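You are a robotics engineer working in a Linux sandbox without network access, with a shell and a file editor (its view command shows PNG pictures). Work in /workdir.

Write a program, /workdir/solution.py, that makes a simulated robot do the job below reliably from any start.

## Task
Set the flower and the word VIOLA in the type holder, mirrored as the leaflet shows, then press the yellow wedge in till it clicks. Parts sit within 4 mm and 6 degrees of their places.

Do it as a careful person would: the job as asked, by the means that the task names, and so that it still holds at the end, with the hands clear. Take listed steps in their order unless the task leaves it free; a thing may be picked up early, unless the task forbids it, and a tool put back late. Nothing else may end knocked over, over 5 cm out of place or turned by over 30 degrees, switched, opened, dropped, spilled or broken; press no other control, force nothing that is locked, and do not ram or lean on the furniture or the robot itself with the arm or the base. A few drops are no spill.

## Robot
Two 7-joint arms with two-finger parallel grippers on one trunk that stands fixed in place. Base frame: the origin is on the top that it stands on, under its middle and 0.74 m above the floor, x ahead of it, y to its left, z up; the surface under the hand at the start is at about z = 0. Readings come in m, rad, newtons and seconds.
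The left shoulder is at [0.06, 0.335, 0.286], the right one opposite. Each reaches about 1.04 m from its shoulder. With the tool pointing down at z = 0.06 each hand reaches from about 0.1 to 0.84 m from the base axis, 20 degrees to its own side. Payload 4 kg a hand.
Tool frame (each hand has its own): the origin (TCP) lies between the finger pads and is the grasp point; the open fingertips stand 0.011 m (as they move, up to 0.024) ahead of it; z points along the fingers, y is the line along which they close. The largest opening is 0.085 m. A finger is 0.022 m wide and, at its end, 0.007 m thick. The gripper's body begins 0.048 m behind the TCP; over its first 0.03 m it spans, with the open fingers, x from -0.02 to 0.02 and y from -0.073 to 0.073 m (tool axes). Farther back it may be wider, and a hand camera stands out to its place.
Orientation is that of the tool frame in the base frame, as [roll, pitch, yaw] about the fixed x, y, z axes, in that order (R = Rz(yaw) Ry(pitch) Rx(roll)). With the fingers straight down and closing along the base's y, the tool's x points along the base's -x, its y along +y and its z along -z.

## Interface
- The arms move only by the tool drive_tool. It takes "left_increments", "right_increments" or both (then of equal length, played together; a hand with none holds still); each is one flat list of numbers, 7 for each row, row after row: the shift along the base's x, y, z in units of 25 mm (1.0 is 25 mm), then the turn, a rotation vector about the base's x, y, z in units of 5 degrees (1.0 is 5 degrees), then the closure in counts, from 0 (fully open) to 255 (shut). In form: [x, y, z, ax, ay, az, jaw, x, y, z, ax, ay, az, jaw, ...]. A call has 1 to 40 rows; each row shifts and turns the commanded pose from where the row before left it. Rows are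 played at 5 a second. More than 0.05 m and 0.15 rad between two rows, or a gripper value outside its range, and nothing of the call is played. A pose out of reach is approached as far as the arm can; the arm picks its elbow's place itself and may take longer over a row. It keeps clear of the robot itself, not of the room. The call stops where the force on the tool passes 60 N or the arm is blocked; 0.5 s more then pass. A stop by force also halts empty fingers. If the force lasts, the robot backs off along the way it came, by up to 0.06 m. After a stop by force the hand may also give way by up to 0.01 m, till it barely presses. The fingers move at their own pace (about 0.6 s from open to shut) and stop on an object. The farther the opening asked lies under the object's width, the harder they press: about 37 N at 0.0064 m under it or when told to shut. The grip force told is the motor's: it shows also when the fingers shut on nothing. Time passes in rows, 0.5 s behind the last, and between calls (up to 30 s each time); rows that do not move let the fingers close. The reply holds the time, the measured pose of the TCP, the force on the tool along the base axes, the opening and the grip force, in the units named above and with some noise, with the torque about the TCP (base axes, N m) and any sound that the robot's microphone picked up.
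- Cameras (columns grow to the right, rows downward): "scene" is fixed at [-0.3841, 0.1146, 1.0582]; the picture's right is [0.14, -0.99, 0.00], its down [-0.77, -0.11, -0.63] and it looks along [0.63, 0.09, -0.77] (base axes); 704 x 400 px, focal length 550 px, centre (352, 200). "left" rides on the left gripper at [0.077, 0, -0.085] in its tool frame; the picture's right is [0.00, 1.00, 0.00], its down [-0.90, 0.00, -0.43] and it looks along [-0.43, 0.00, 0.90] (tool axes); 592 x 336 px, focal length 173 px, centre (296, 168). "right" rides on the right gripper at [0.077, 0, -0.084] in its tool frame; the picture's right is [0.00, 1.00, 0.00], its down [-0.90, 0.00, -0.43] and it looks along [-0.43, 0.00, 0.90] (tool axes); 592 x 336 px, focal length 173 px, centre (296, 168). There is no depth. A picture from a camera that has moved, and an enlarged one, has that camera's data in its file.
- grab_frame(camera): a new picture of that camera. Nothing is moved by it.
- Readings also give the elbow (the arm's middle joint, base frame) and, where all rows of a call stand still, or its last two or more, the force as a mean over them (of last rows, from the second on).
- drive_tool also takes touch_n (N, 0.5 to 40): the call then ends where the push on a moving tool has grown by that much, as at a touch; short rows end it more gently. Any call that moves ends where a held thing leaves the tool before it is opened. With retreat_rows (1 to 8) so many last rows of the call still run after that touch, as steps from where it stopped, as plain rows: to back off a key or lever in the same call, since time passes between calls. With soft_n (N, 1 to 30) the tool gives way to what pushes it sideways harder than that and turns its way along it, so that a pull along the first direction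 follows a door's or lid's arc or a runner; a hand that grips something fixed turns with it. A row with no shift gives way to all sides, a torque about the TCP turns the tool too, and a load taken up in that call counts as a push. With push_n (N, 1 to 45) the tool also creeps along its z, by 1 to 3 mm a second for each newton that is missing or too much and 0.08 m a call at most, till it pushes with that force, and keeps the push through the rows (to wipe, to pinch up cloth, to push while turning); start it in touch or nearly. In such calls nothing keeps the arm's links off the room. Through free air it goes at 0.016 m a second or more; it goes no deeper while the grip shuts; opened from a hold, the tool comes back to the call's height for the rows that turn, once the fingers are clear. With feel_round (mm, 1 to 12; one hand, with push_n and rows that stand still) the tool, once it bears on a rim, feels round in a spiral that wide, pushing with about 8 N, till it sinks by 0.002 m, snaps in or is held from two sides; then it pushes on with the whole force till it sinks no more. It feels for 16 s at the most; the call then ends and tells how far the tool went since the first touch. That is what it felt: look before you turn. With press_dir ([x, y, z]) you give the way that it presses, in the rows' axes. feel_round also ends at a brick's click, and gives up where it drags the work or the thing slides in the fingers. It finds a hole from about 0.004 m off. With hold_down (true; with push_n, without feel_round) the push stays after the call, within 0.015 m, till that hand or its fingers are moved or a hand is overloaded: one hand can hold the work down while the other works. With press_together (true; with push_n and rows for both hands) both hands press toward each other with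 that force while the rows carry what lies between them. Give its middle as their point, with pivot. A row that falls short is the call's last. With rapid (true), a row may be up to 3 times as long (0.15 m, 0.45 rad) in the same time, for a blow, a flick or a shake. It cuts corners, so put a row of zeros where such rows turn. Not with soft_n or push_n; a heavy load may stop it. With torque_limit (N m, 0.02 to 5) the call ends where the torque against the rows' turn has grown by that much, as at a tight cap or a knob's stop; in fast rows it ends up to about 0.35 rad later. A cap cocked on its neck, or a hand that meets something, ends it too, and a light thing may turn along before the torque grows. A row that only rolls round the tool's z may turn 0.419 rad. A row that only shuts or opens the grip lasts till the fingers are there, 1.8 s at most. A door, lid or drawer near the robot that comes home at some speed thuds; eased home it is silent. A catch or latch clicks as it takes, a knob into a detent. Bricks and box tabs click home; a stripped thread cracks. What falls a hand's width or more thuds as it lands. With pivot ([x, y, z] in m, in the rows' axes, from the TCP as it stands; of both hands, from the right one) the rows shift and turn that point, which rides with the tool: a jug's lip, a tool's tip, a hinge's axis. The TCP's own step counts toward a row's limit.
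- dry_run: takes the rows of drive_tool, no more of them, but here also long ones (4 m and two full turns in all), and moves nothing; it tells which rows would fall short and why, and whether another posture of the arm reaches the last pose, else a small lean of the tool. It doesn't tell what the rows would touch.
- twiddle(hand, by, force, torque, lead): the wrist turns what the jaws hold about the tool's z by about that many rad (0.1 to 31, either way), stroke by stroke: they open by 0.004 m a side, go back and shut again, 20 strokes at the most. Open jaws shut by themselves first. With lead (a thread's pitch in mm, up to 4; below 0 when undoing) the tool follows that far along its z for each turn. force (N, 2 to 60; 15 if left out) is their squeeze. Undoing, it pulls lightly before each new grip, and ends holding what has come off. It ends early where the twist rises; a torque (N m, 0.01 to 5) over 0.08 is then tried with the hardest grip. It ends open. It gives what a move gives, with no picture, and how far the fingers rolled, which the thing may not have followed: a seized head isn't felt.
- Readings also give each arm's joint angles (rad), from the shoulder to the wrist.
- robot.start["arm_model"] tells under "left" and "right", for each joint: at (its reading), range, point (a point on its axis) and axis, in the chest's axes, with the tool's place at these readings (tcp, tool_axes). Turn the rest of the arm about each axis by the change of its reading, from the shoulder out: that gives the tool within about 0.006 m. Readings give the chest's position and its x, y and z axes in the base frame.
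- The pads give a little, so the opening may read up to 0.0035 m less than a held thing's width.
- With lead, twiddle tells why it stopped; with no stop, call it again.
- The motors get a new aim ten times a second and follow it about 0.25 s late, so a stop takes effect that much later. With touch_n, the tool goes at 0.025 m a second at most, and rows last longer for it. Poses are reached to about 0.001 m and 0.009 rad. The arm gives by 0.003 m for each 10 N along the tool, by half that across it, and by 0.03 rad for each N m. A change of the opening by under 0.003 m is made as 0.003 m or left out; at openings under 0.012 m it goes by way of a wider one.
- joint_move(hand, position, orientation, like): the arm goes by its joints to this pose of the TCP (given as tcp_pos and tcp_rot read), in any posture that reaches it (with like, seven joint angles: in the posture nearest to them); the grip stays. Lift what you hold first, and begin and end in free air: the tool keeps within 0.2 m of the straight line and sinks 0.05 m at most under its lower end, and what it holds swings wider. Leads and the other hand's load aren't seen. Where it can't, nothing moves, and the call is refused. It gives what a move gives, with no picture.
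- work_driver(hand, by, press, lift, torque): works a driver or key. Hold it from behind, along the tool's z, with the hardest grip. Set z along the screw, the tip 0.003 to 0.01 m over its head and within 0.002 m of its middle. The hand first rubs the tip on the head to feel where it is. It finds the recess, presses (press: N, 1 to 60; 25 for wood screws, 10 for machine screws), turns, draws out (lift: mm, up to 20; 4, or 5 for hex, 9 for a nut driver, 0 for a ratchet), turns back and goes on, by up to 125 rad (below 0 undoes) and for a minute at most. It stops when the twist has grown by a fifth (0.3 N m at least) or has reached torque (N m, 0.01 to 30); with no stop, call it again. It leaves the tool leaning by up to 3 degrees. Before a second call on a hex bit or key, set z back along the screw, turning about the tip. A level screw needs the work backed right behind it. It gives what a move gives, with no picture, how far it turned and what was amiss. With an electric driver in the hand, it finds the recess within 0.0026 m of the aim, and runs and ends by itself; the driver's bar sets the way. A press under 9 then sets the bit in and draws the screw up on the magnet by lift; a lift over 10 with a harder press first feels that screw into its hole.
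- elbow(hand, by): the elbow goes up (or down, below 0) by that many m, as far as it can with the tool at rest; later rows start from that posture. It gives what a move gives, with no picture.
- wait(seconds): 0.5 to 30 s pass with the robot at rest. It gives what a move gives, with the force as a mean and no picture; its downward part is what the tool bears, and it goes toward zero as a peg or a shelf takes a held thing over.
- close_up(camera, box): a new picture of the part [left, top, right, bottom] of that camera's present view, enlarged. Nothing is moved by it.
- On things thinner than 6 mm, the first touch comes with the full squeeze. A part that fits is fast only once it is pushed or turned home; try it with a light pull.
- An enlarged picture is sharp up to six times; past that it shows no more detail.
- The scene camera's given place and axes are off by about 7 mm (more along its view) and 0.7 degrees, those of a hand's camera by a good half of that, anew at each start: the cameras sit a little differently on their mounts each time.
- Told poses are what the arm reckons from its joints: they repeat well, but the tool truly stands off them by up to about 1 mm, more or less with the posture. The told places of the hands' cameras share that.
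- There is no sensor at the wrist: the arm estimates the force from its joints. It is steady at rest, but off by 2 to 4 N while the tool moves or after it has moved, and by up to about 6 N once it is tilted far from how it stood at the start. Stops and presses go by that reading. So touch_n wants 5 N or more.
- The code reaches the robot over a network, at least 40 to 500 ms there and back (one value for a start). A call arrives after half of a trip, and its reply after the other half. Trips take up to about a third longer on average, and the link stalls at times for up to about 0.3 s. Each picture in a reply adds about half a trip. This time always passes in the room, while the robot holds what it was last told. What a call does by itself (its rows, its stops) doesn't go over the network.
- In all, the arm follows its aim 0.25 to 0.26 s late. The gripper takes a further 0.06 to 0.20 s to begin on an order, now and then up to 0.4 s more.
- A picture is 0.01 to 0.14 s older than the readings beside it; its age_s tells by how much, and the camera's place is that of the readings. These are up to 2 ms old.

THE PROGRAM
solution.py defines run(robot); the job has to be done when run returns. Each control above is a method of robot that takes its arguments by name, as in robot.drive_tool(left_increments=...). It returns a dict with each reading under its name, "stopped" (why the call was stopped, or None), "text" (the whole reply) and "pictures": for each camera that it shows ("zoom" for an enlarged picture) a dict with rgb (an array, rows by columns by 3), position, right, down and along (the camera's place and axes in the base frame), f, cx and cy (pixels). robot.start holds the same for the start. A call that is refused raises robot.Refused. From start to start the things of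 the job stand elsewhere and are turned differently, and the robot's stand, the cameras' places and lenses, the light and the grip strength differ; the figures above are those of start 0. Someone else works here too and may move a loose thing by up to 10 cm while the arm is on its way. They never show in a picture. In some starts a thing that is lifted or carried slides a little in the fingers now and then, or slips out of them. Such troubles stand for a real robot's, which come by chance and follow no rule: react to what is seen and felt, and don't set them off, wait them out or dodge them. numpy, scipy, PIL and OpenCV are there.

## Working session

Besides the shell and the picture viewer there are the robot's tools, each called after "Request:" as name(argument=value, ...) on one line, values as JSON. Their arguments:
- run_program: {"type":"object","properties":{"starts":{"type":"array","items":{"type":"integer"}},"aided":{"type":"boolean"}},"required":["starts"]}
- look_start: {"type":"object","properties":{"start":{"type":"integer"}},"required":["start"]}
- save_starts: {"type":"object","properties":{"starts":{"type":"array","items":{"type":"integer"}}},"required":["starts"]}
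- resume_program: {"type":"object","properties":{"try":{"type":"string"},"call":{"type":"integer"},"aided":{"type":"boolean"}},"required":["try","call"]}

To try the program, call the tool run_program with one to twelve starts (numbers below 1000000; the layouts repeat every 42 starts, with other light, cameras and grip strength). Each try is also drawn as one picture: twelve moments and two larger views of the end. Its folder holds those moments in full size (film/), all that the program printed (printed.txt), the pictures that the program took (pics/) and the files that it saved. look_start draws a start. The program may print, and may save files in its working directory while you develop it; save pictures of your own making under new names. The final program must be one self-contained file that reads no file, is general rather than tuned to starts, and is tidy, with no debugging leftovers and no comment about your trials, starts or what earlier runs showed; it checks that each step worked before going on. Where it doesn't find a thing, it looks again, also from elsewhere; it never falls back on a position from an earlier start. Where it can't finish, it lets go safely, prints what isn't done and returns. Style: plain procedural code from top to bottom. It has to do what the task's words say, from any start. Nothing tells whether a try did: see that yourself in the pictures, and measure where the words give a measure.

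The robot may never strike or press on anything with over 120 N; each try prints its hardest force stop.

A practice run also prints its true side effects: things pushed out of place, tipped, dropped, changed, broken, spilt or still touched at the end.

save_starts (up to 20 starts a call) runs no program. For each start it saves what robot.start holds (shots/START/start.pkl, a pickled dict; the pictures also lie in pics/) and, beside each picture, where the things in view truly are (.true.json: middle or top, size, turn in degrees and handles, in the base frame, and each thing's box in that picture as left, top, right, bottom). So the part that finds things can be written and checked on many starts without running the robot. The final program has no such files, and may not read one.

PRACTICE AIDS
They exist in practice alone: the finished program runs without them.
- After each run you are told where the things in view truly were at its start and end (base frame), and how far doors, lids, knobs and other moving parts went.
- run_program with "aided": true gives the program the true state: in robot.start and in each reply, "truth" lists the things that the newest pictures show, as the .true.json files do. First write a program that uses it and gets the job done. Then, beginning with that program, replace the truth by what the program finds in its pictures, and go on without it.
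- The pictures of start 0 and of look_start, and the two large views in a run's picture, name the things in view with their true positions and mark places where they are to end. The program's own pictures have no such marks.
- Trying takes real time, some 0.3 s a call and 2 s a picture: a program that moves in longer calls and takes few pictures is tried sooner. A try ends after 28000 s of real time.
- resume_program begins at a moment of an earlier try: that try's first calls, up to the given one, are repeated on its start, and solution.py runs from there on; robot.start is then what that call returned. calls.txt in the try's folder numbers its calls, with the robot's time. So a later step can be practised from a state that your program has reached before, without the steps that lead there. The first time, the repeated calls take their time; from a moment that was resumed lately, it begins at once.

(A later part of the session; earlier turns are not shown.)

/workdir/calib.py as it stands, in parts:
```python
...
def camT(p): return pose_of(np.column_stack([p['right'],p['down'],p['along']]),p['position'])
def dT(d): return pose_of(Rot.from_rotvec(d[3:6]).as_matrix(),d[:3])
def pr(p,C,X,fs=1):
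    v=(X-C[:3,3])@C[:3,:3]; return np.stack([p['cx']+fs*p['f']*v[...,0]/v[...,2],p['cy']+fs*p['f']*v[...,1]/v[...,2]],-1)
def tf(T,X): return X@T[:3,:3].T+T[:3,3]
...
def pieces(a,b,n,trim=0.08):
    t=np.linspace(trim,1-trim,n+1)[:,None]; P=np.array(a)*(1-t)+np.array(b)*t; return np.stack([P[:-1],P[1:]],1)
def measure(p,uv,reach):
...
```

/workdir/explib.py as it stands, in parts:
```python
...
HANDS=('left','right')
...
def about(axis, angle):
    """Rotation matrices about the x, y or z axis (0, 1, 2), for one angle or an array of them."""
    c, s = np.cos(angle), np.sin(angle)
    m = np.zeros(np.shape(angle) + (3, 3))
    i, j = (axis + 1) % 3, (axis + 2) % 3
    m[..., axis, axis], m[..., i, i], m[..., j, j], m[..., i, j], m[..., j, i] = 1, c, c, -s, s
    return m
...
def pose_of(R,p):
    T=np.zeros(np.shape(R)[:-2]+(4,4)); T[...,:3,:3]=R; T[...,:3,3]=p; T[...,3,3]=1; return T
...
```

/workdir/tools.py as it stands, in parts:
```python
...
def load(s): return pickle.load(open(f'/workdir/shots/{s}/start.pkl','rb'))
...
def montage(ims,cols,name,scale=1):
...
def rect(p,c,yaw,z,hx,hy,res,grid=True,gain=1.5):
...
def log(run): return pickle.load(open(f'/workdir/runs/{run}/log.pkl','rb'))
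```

View /workdir/tmp/m1.png

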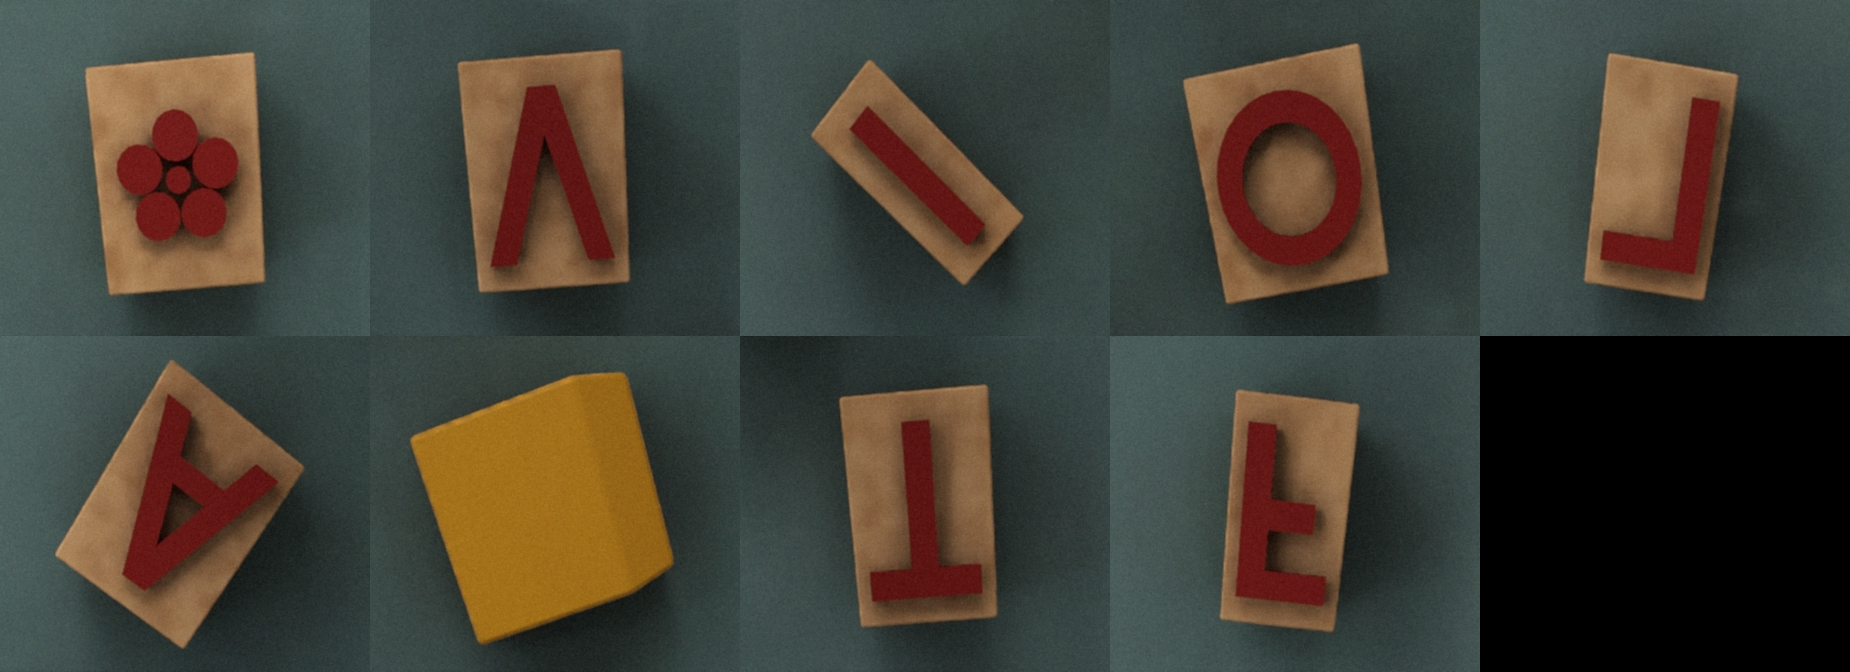

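View /workdir/tmp/m2.png

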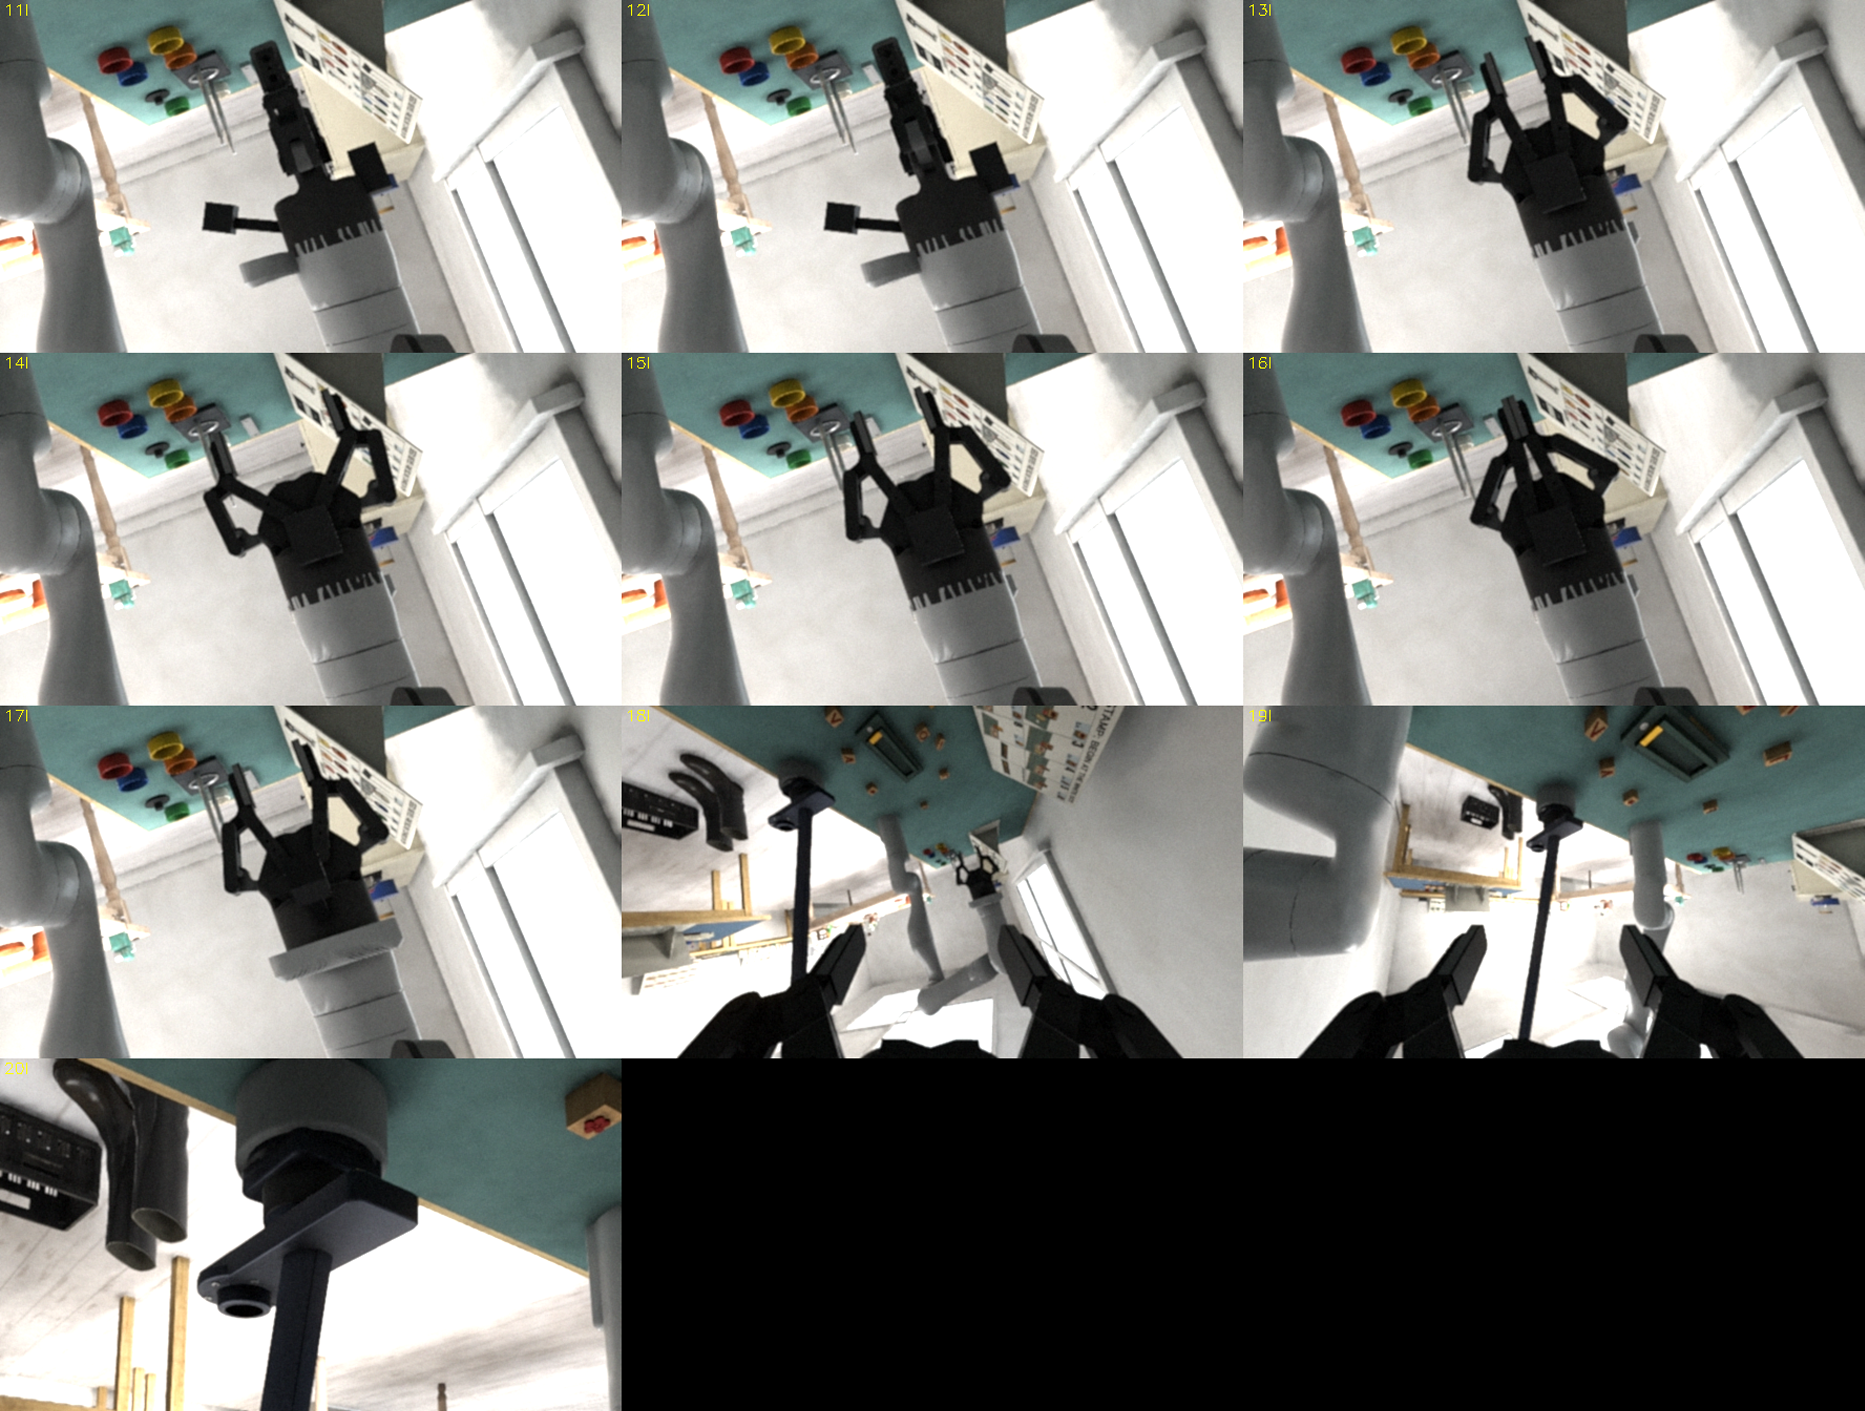

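```bash
cd /workdir; cat > calib2.py <<'E'
from calib import *
from scipy.sparse import lil_matrix
names='xp yp zb xw0 xw1 yo yi zw xs ys xe xd rd zd xb1 zs'.split()
g0=np.array([100,36,15.5,-79.3,79,23.7,15.9,27,66.5,14.6,-68.7,88.6,5.1,17.5,79.2,25.5])/1000
def holder(g):
    xp,yp,zb,xw0,xw1,yo,yi,zw,xs,ys,xe,xd,rd,zd,xb1,zs=g; E=[];K=[]
    def add(name,a,b,n): E.append(pieces(a,b,n)); K.extend([name]*n)
    for s in (1,-1):
        add('yp',(-xp,s*yp,zb),(xp,s*yp,zb),10); add('xp',(s*xp,-yp,zb),(s*xp,yp,zb),4)
        add('yo',(xw0,s*yo,zw),(xw1,s*yo,zw),8); add('yi',(xe,s*yi,zw),(xs,s*yi,zw),8); add('ys',(xs,s*ys,zw),(xb1,s*ys,zw),2)
    add('xs',(xs,-ys,zs),(xs,ys,zs),4); add('xb1',(xb1,-ys,zw),(xb1,ys,zw),4); add('xw0',(xw0,-yo,zw),(xw0,yo,zw),4); add('xe',(xe,-ys,zw),(xe,ys,zw),3)
    for a in np.arange(12)*np.pi/6:
        c=np.array([xd+rd*np.cos(a),rd*np.sin(a),zd]); t=np.array([-np.sin(a),np.cos(a),0])*0.0006
        E.append(np.array([[c-t,c+t]])); K.append('dot')
    return np.concatenate(E),np.array(K)
OUT={'yp':1,'xp':0}
if __name__=='__main__':
    sets=[];views=[];pads=[]
    for r,s in enumerate((19,61,103,145)):
        L,st=log('008_start%d'%s); H=[t for t in st['truth'] if t['name']=='type holder'][0]
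        sets.append([*H['centre'][:2],np.radians(H['yaw']),0])
        for c,h in enumerate(HANDS):
            LL=[p for p in L if p['hand']==h]; views+=[(p,r,2*r+c) for p in LL[1:-1]]; pads.append([LL[0],LL[-1]])
    Hs=np.array(sets); D=np.zeros((8,7))
    HT=lambda h:pose_of(about(2,h[2]),[h[0],h[1],h[3]])
    for c in range(8):
        obs=[]
        for p,r,cc in views:
            if cc!=c: continue
            rgb=p['rgb'].astype(float); m=(rgb[...,0]>1.5*rgb[...,2]+10)&(rgb[...,1]>0.62*rgb[...,0])&(rgb[...,1]>1.5*rgb[...,2])
            n,lab,stt,cen=cv2.connectedComponentsWithStats(m.astype(np.uint8)); X=tf(HT(Hs[r]),np.array([0.073,0,0.027]))
            u=pr(p,camT(p),X); k=[j for j in range(1,n) if stt[j,4]>200]
            if k: k=min(k,key=lambda j:np.linalg.norm(cen[j]-u)); obs.append((p,X,cen[k]+.5))
        f=least_squares(lambda d:np.concatenate([pr(p,camT(p)@dT(d),X)-u for p,X,u in obs]+[d[3:]/0.005]),np.zeros(6),loss='cauchy',f_scale=2,x_scale=0.001); D[c,:6]=f.x
    print(D*1000)
    g=g0.copy(); nv=len(views)
    def unpack(x): return x[:16],x[16:32].reshape(4,4),x[32:88].reshape(8,7),x[88:].reshape(-1,6)
    x=np.r_[g,Hs.ravel(),D.ravel(),np.zeros(nv*6)]
    def cam(x,i): g,Hs,D,W=unpack(x); p,r,c=views[i]; return camT(p)@dT(D[c])@dT(W[i])
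    def uv1(x,i,E=None):
        g,Hs,D,W=unpack(x); p,r,c=views[i]
        return pr(p,cam(x,i),tf(HT(Hs[r]),holder(g)[0] if E is None else E),1+D[c,6])
    for it,reach in enumerate((8,6,5,4,3,2,2,2,2,2)):
        E,K=holder(x[:16]); J=[];R=[]; stats={}
        A=np.zeros((len(x),len(x))); b=np.zeros(len(x))
        Eg=[holder(x[:16]+np.eye(16)[k]*1e-5)[0] for k in range(16)]
        for i,(p,r,c) in enumerate(views):
            uv=uv1(x,i,E); m,n,ok,st=measure(p,uv,reach)
            cl=np.linalg.inv(HT(unpack(x)[1][r]))@cam(x,i)[:,3]; mid=E.mean(1)
            ok&=~((K=='yp')&(cl[1]*np.sign(mid[:,1])>0.036))&~((K=='xp')&(cl[0]*np.sign(mid[:,0])>0.1))&~((K=='dot')&(cl[0]<0)&(mid[:,0]<0.089))
            e=((uv.mean(1)-m)*n).sum(1); idx=list(range(16))+list(range(16+4*r,20+4*r))+list(range(32+7*c,39+7*c))+list(range(88+6*i,94+6*i)); Ji=[]
            for k in idx:
                y=x.copy(); y[k]+=1e-5; Ji.append(((uv1(y,i,Eg[k] if k<16 else E).mean(1)-uv.mean(1))*n).sum(1)/1e-5)
            Ji=np.array(Ji).T; w=ok*np.minimum(st/0.3,1)/(0.4**2)/(1+(e/(0.25*reach))**2)
            A[np.ix_(idx,idx)]+=Ji.T@(Ji*w[:,None]); b[idx]+=Ji.T@(w*e)
            for k in np.unique(K): stats.setdefault(k,[]).extend(e[ok&(K==k)])
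        sig=np.r_[np.full(16,0.002 if it>1 else 0.0003),np.tile([1,1,1,0.0005],4),np.tile([.02,.02,.02,.02,.02,.02,0.03 if it>7 else 1e-5],8),np.tile([.0005,.0005,.0005,.001,.001,.001],nv)]; sig[7]=0.00005
        x0=np.zeros(len(x)); x0[:16]=g0; x0[16:32]=np.array(sets).ravel()
        x=x-np.linalg.solve(A+np.diag(1/sig**2),b+(x-x0)/sig**2)
        if it in (7,9):
            g,Hs,D,W=unpack(x); print(' '.join(f'{a}={v*1000:.2f}' for a,v in zip(names,g))); print((Hs-np.array(sets))*1000); print(D*1000); print(W.std(0)*1000); print({k:round(float(np.median(np.abs(v))),2) for k,v in stats.items()})
            if it==7: pickle.dump((g,Hs,D,pads),open('tmp/cal.pkl','wb'))
E
time python calib2.py
```

```text
[[  0.37  -2.36   0.79  11.61  -4.55  -1.19   0.  ]
 [  1.42   2.49  -7.54   1.17  -7.75  10.02   0.  ]
 [  0.32   3.69   1.11   8.6    1.72 -36.45   0.  ]
 [ -0.86   5.65   0.64   4.06   3.62 -31.37   0.  ]
 [  2.92  -1.84  -3.97   3.41   1.    -4.3    0.  ]
 [  0.65   4.67  -2.94  -1.93   3.52 -25.82   0.  ]
 [ -2.59  -2.98   6.5    4.97  -1.34  -5.79   0.  ]
 [ -3.48   1.41  -0.14   8.21  -1.95  -4.9    0.  ]]
xp=100.81 yp=34.89 zb=12.53 xw0=-79.41 xw1=79.00 yo=23.72 yi=15.21 zw=27.00 xs=67.59 ys=14.61 xe=-68.95 xd=88.81 rd=5.19 zd=17.28 xb1=79.37 zs=24.10
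[[ -1.02  -1.15 -13.4   -0.07]
 [  1.23   0.14 -16.9   -0.14]
 [  0.65  -0.08 -15.93  -0.15]
 [ -0.55   0.95 -13.36  -0.06]]
[[  0.7   -5.59   4.27   4.39  -6.27   0.71   0.  ]
 [  1.93  -1.19  -3.21  -6.62  -8.26   5.74   0.  ]
 [ -0.89   0.83   3.08   1.49  -1.79  -0.97   0.  ]
 [ -1.36   1.87   2.18  -7.15  -2.39   1.3    0.  ]
 [  1.89  -4.02  -2.71  -2.42   1.68  12.84   0.  ]
 [  0.34   0.49  -0.77 -13.77  -2.49   4.44   0.  ]
 [ -2.56  -4.9    4.3   -2.    -4.42   3.37   0.  ]
 [ -3.64  -2.14  -0.06  -3.31  -2.99   2.88   0.  ]]
[0.31 0.37 0.29 0.43 0.44 0.78]
{np.str_('dot'): 0.19, np.str_('xb1'): 0.21, np.str_('xe'): 0.11, np.str_('xp'): 0.29, np.str_('xs'): 0.26, np.str_('xw0'): 0.12, np.str_('yi'): 0.96, np.str_('yo'): 0.43, np.str_('yp'): 1.07, np.str_('ys'): 0.15}
xp=99.56 yp=34.37 zb=12.80 xw0=-78.53 xw1=79.00 yo=23.49 yi=15.13 zw=26.99 xs=66.79 ys=14.46 xe=-68.17 xd=87.79 rd=5.13 zd=17.40 xb1=78.50 zs=24.29
[[ -0.99  -1.17 -12.1   -0.19]
 [  1.27   0.14 -16.58  -0.22]
 [  0.68  -0.09 -15.01  -0.25]
 [ -0.54   0.93 -12.17  -0.2 ]]
[[  0.73  -6.05   4.17   4.5   -6.26  -0.36  12.56]
 [  2.02  -1.57  -3.3   -5.82  -8.47   4.55  12.69]
 [ -0.85   0.46   3.19   2.37  -2.01  -1.04  11.6 ]
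 [ -1.33   1.43   2.35  -6.49  -2.45   1.05  11.29]
 [  1.92  -4.51  -2.82  -2.34   1.48  12.15  12.51]
 [  0.38  -0.    -0.39 -13.26  -2.58   3.72  10.35]
 [ -2.47  -5.26   3.75  -1.42  -4.54   2.25  14.9 ]
 [ -3.57  -2.55  -0.13  -2.76  -2.96   1.88  12.53]]
[0.31 0.42 0.35 0.51 0.44 0.75]
{np.str_('dot'): 0.19, np.str_('xb1'): 0.19, np.str_('xe'): 0.1, np.str_('xp'): 0.26, np.str_('xs'): 0.24, np.str_('xw0'): 0.11, np.str_('yi'): 0.86, np.str_('yo'): 0.39, np.str_('yp'): 1.03, np.str_('ys'): 0.15}
real	0m3.400s
user	0m3.365s
sys	0m0.216s
```

```bash
cd /workdir; cat > chk.py <<'E'
from calib2 import *
g,Hs,D,pads=pickle.load(open('tmp/cal.pkl','rb'))
L,st=log('008_start19')
def fixed(p,d):
    C=camT(p)@dT(d); q=dict(p); q['right'],q['down'],q['along'],q['position']=C[:3].T; return q
LL=[fixed(p,D[0]) for p in L if p['hand']=='left'][1:-1]
montage([rect(LL[i],Hs[0,:2],Hs[0,2],z,0.11,0.045,0.00025) for i in (0,1,4,7,8) for z in (0.0128,0.027)],2,'tmp/m1.png')
E
python chk.py
```

```text
(no output)
```

View /workdir/tmp/m1.png

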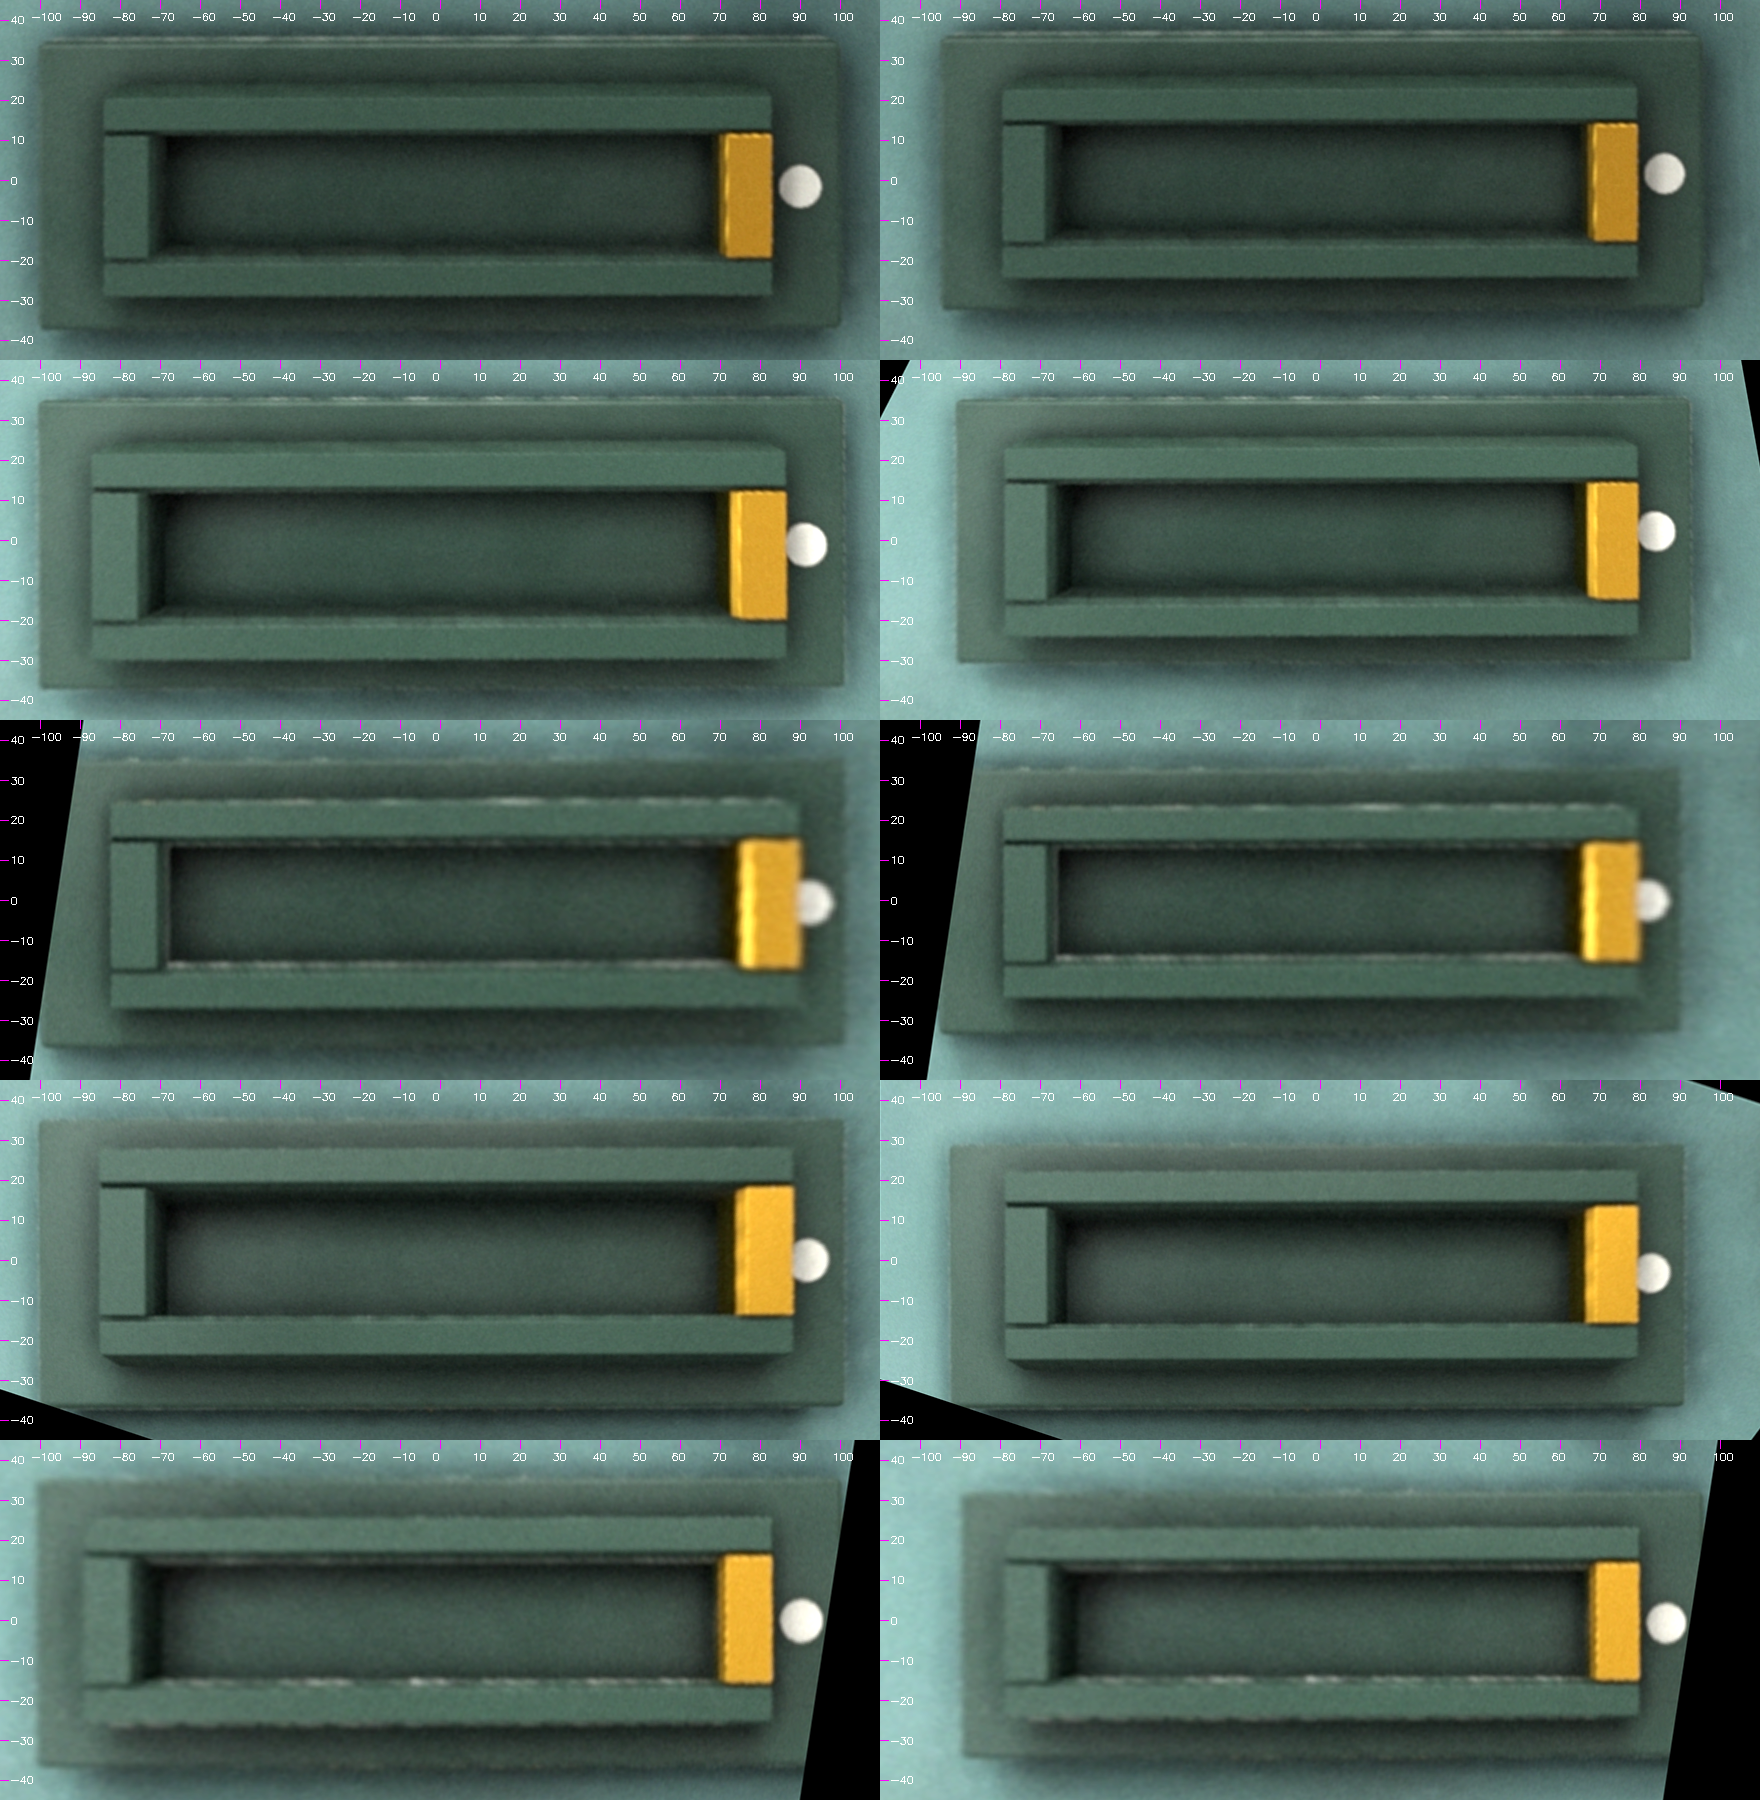

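```bash
cd /workdir && ls && cat tools.py && cat explib.py
```

```text
calib.py
calib2.py
chk.py
explib.py
kin.py
kin0.py
pics
runs
shots
solution.py
start0
tmp
tools.py
import pickle, json, numpy as np, cv2
from PIL import Image
def load(s): return pickle.load(open(f'/workdir/shots/{s}/start.pkl','rb'))
def truth(s):
    t={}
    for c in ('scene','left','right'):
        for th in json.load(open(f'/workdir/shots/{s}/pics/000_{c}.true.json'))['things']: t[th['name']]=th
    return t
def montage(ims,cols,name,scale=1):
    h=max(i.shape[0] for i in ims); w=max(i.shape[1] for i in ims)
    rows=(len(ims)+cols-1)//cols
    M=np.zeros((rows*h,cols*w,3),np.uint8)
    for k,i in enumerate(ims):
        if i.ndim==2: i=np.dstack([i]*3)
        M[(k//cols)*h:(k//cols)*h+i.shape[0],(k%cols)*w:(k%cols)*w+i.shape[1]]=i
    if scale!=1: M=cv2.resize(M,None,fx=scale,fy=scale,interpolation=cv2.INTER_AREA if scale<1 else cv2.INTER_CUBIC)
    Image.fromarray(M).save(name)
import glob,os
def pics(run,pat='*'):
    out=[]
    for f in sorted(glob.glob(f'/workdir/runs/{run}/pics/{pat}.png')):
        d=json.load(open(f[:-4]+'.json')); d={k:(np.array(v) if isinstance(v,list) else v) for k,v in d.items()}
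        d['rgb']=np.array(Image.open(f).convert('RGB')); d['name']=os.path.basename(f)[:-4]; out.append(d)
    return out
def label(p,gain=1):
    im=np.clip(p['rgb']*float(gain),0,255).astype(np.uint8).copy(); cv2.putText(im,p['name'],(3,14),0,0.5,(255,255,0),1); return im
def proj(p,X):
    v=np.asarray(X,float)-p['position']; z=v@p['along']
    return np.stack([p['cx']+p['f']*(v@p['right'])/z,p['cy']+p['f']*(v@p['down'])/z],-1)
def ray(p,u,v):
    d=p['along']+p['right']*(u-p['cx'])/p['f']+p['down']*(v-p['cy'])/p['f']; return d/np.linalg.norm(d)
def rect(p,c,yaw,z,hx,hy,res,grid=True,gain=1.5):
    xs=np.arange(-hx,hx,res); ys=np.arange(hy,-hy,-res); X,Y=np.meshgrid(xs,ys)
    ca,sa=np.cos(yaw),np.sin(yaw)
    W=np.stack([c[0]+ca*X-sa*Y,c[1]+sa*X+ca*Y,0*X+z],-1)
    uv=proj(p,W).astype(np.float32)-0.5
    im=np.clip(cv2.remap(p['rgb'],uv[...,0],uv[...,1],cv2.INTER_CUBIC)*float(gain),0,255).astype(np.uint8)
    if grid:
        for g in np.arange(-30,31)*0.01:
            if abs(g)<hx: cv2.line(im,(int(round((g+hx)/res)),0),(int(round((g+hx)/res)),8),(255,0,255),1); cv2.putText(im,f'{g*1000:.0f}',(int((g+hx)/res)-8,20),0,0.35,(255,255,255),1)
            if abs(g)<hy: cv2.line(im,(0,int(round((hy-g)/res))),(8,int(round((hy-g)/res))),(255,0,255),1); cv2.putText(im,f'{g*1000:.0f}',(10,int((hy-g)/res)+4),0,0.35,(255,255,255),1)
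    return im
def log(run): return pickle.load(open(f'/workdir/runs/{run}/log.pkl','rb'))
import numpy as np, cv2
from scipy.spatial.transform import Rotation as Rot
HANDS=('left','right')
ARMS={}
def about(axis, angle):
    """Rotation matrices about the x, y or z axis (0, 1, 2), for one angle or an array of them."""
    c, s = np.cos(angle), np.sin(angle)
    m = np.zeros(np.shape(angle) + (3, 3))
    i, j = (axis + 1) % 3, (axis + 2) % 3
    m[..., axis, axis], m[..., i, i], m[..., j, j], m[..., i, j], m[..., j, i] = 1, c, c, -s, s
    return m
def wrap(a): return (a+np.pi)%(2*np.pi)-np.pi
def pose_of(R,p):
    T=np.zeros(np.shape(R)[:-2]+(4,4)); T[...,:3,:3]=R; T[...,:3,3]=p; T[...,3,3]=1; return T
def read_arm(model, chest):
    points, axes = np.vstack([model['point'], model['tcp']]), np.array(model['axis'])
    for i in range(7):
        back = Rot.from_rotvec(-axes[i] * model['at'][i]).as_matrix()
        points[i + 1:] = (points[i + 1:] - points[i]) @ back.T + points[i]
        axes[i + 1:] = axes[i + 1:] @ back.T
    return {'points': points + chest, 'sense': np.sign(axes.sum(1)), 'range': np.array(model['range'])}
def link_frames(hand, q):
    arm = ARMS[hand]
    q = np.atleast_2d(q) * arm['sense']
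    R, p, frames = np.eye(3), arm['points'][0], []
    for i in range(7):
        R = R @ about(1 if i % 2 else 2, q[:, i])
        frames.append(pose_of(R, p))
        p = p + R @ (arm['points'][i + 1] - arm['points'][i])
    return np.stack(frames + [pose_of(R @ about(2, np.pi), p)], 1)
def settle(hand, q, goals, rounds=3):
    for _ in range(rounds):
        F = link_frames(hand, q)
        axes = np.stack([F[:, i, :3, 1 if i % 2 else 2] for i in range(7)], 1) * ARMS[hand]['sense'][:, None]
        J = np.concatenate([np.cross(axes, F[:, 7:, :3, 3] - F[:, :7, :3, 3]), 0.3 * axes], 2)
        turn = 0.5 * np.cross(F[:, 7, :3, :3], goals[..., :3, :3], axis=-2).sum(-1)
        miss = np.concatenate([goals[..., :3, 3] - F[:, 7, :3, 3], 0.3 * turn], 1)
        q = q + (J @ np.linalg.solve(J.transpose(0, 2, 1) @ J + 1e-4 * np.eye(6), miss[..., None]))[..., 0]
    return q, np.linalg.norm(miss, axis=1)
def postures(hand, goal, swivels=np.radians(np.arange(-70,71,10))):
    arm = ARMS[hand]; P=arm['points']
    upper, fore, last = P[3,2]-P[1,2], P[5,2]-P[3,2], P[7,2]-P[5,2]
    shoulder=np.array([P[0,0],P[0,1],P[1,2]])
    span=goal[:3,3]-last*goal[:3,2]-shoulder; d=np.linalg.norm(span)
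    if not upper-fore<d<upper+fore-0.005: return np.zeros((0,7))
    bend=np.arccos((d*d-upper**2-fore**2)/(2*upper*fore))
    lift=np.arctan2(fore*np.sin(bend),upper+fore*np.cos(bend))
    R3=about(2,np.arctan2(span[1],span[0]))@about(1,np.arccos(span[2]/d))@about(2,swivels)@about(1,-lift)
    R7=(R3@about(1,bend)).transpose(0,2,1)@goal[:3,:3]@about(2,np.pi)
    def zyz(R,s): return np.stack([np.arctan2(s*R[:,1,2],s*R[:,0,2]),s*np.arccos(np.clip(R[:,2,2],-1,1)),np.arctan2(s*R[:,2,1],-s*R[:,2,0])],1)
    q=np.vstack([np.column_stack([zyz(R3,a),np.full(len(R3),bend),zyz(R7,b)]) for a in (1,-1) for b in (1,-1)])*arm['sense']
    q,miss=settle(hand,q,goal)
    q=wrap(q)
    return q[(miss<0.003)&(np.abs(q)<arm['range'][:,1]-0.04).all(1)]
S={}
def init(robot):
    S['s']=robot.start; S['r']=robot
    for h in HANDS: ARMS[h]=read_arm(robot.start['arm_model'][h],robot.start['chest position'])
def pose(h): s=S['s']; return pose_of(Rot.from_euler('xyz',s[h+'_tcp_rot']).as_matrix(),s[h+'_tcp_pos'])
def joints(h): return np.array(S['s'][h+'_joint angles'])
def report(tag,h,T):
    s=S['s']; T1=pose(h)
    print(tag,h,'t',s['t'],np.round(T[:3,3],4),'err',np.round(T1[:3,3]-T[:3,3],4),np.round(Rot.from_matrix(T1[:3,:3]@T[:3,:3].T).as_rotvec(),3),s['stopped'],s[h+'_joint angles'],'F',s[h+'_contact_force'],s[h+'_finger_gap'],s[h+'_finger_force'])
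def move(h,T,jaw=0,step=0.04,extra=0,**kw):
    T0=pose(h); d=T[:3,3]-T0[:3,3]; r=Rot.from_matrix(T[:3,:3]@T0[:3,:3].T).as_rotvec()
    n=int(max(1,np.ceil(np.linalg.norm(d)/step),np.ceil(np.linalg.norm(r)/0.13)))
    row=list(d/n/0.025)+list(np.degrees(r/n)/5)+[jaw]
    S['s']=S['r'].drive_tool(**{h+'_increments':[float(x) for x in row*n+[0,0,0,0,0,0,jaw]*extra]},**kw)
    report('move',h,T); return S['s']
def jaws(h,jaw):
    S['s']=S['r'].drive_tool(**{h+'_increments':[0,0,0,0,0,0,jaw]}); report('jaw %d'%jaw,h,pose(h))
def jq(h,q):
    T=link_frames(h,q)[0,7]
    try: S['s']=S['r'].joint_move(hand=h,position=[float(x) for x in T[:3,3]],orientation=[float(x) for x in Rot.from_matrix(T[:3,:3]).as_euler('xyz')],like=[float(x) for x in q])
    except S['r'].Refused as e: print('refused',e,np.round(q,2)); return False
    report('jmove',h,T); print('      dq',np.round(joints(h)-q,3)); return True
def go(h,T):
    Q=postures(h,T)
    if not len(Q): print('no ik',h,T[:3,3]); return False
    el=link_frames(h,Q)[:,3,:3,3]
    c=np.abs(Q-joints(h)).sum(1)*0.1-el[:,2]*3-np.minimum(np.hypot(el[:,0],el[:,1]),0.25)*10+np.abs(Q[:,2])*.3+np.abs(Q[:,4])*.3
    return jq(h,Q[np.argmin(c)])
def down(p,yaw=0,tilt=0): return pose_of(about(2,np.radians(yaw))@about(1,np.radians(tilt))@np.diag([-1,1,-1.]),p)
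CAM=np.array([0.077,0,-0.085])
def view(X,dist,yaw,tilt=0,off=0):
    T=down([0,0,0],yaw,tilt); a=about(1,np.radians(-off))@[0,0,1]
    T[:3,3]=np.array(X)-T[:3,:3]@(CAM+dist*a); return T
PARK=np.array([0,-0.3,0,1.2,0,1.7,0])
def zoom(h,X,width):
    T=pose(h); R=T[:3,:3]; c=T[:3,3]+R@CAM
    r,d,a=R@[0,1,0],R@[-0.9026,0,-0.4305],R@[-0.4305,0,0.9026]
    f=172.6
    v=np.array(X)-c; z=v@a; u0=296+f*(v@r)/z; v0=168+f*(v@d)/z; w=min(296,max(f*width/z,592/6)/2); hh=w*336/592
    u0=np.clip(u0,w,592-w); v0=np.clip(v0,hh,336-hh)
    return box(h,[u0-w,v0-hh,u0+w,v0+hh])
def box(h,b):
    r=S['r'].close_up(camera=h,box=[int(round(x)) for x in b]); return keep(h,r['pictures']['zoom'])
def grab(h): return keep(h,S['r'].grab_frame(camera=h)['pictures'][h])
import pickle
LOG=[]
def keep(h,p):
    p=dict(p); p['hand']=h; p['state']={k:v for k,v in S['s'].items() if k not in('pictures','text')}; p['name']='%d%s'%(len(LOG),h[0]); LOG.append(p); return p
def save(): pickle.dump((LOG,S['r'].start),open('log.pkl','wb'))
```

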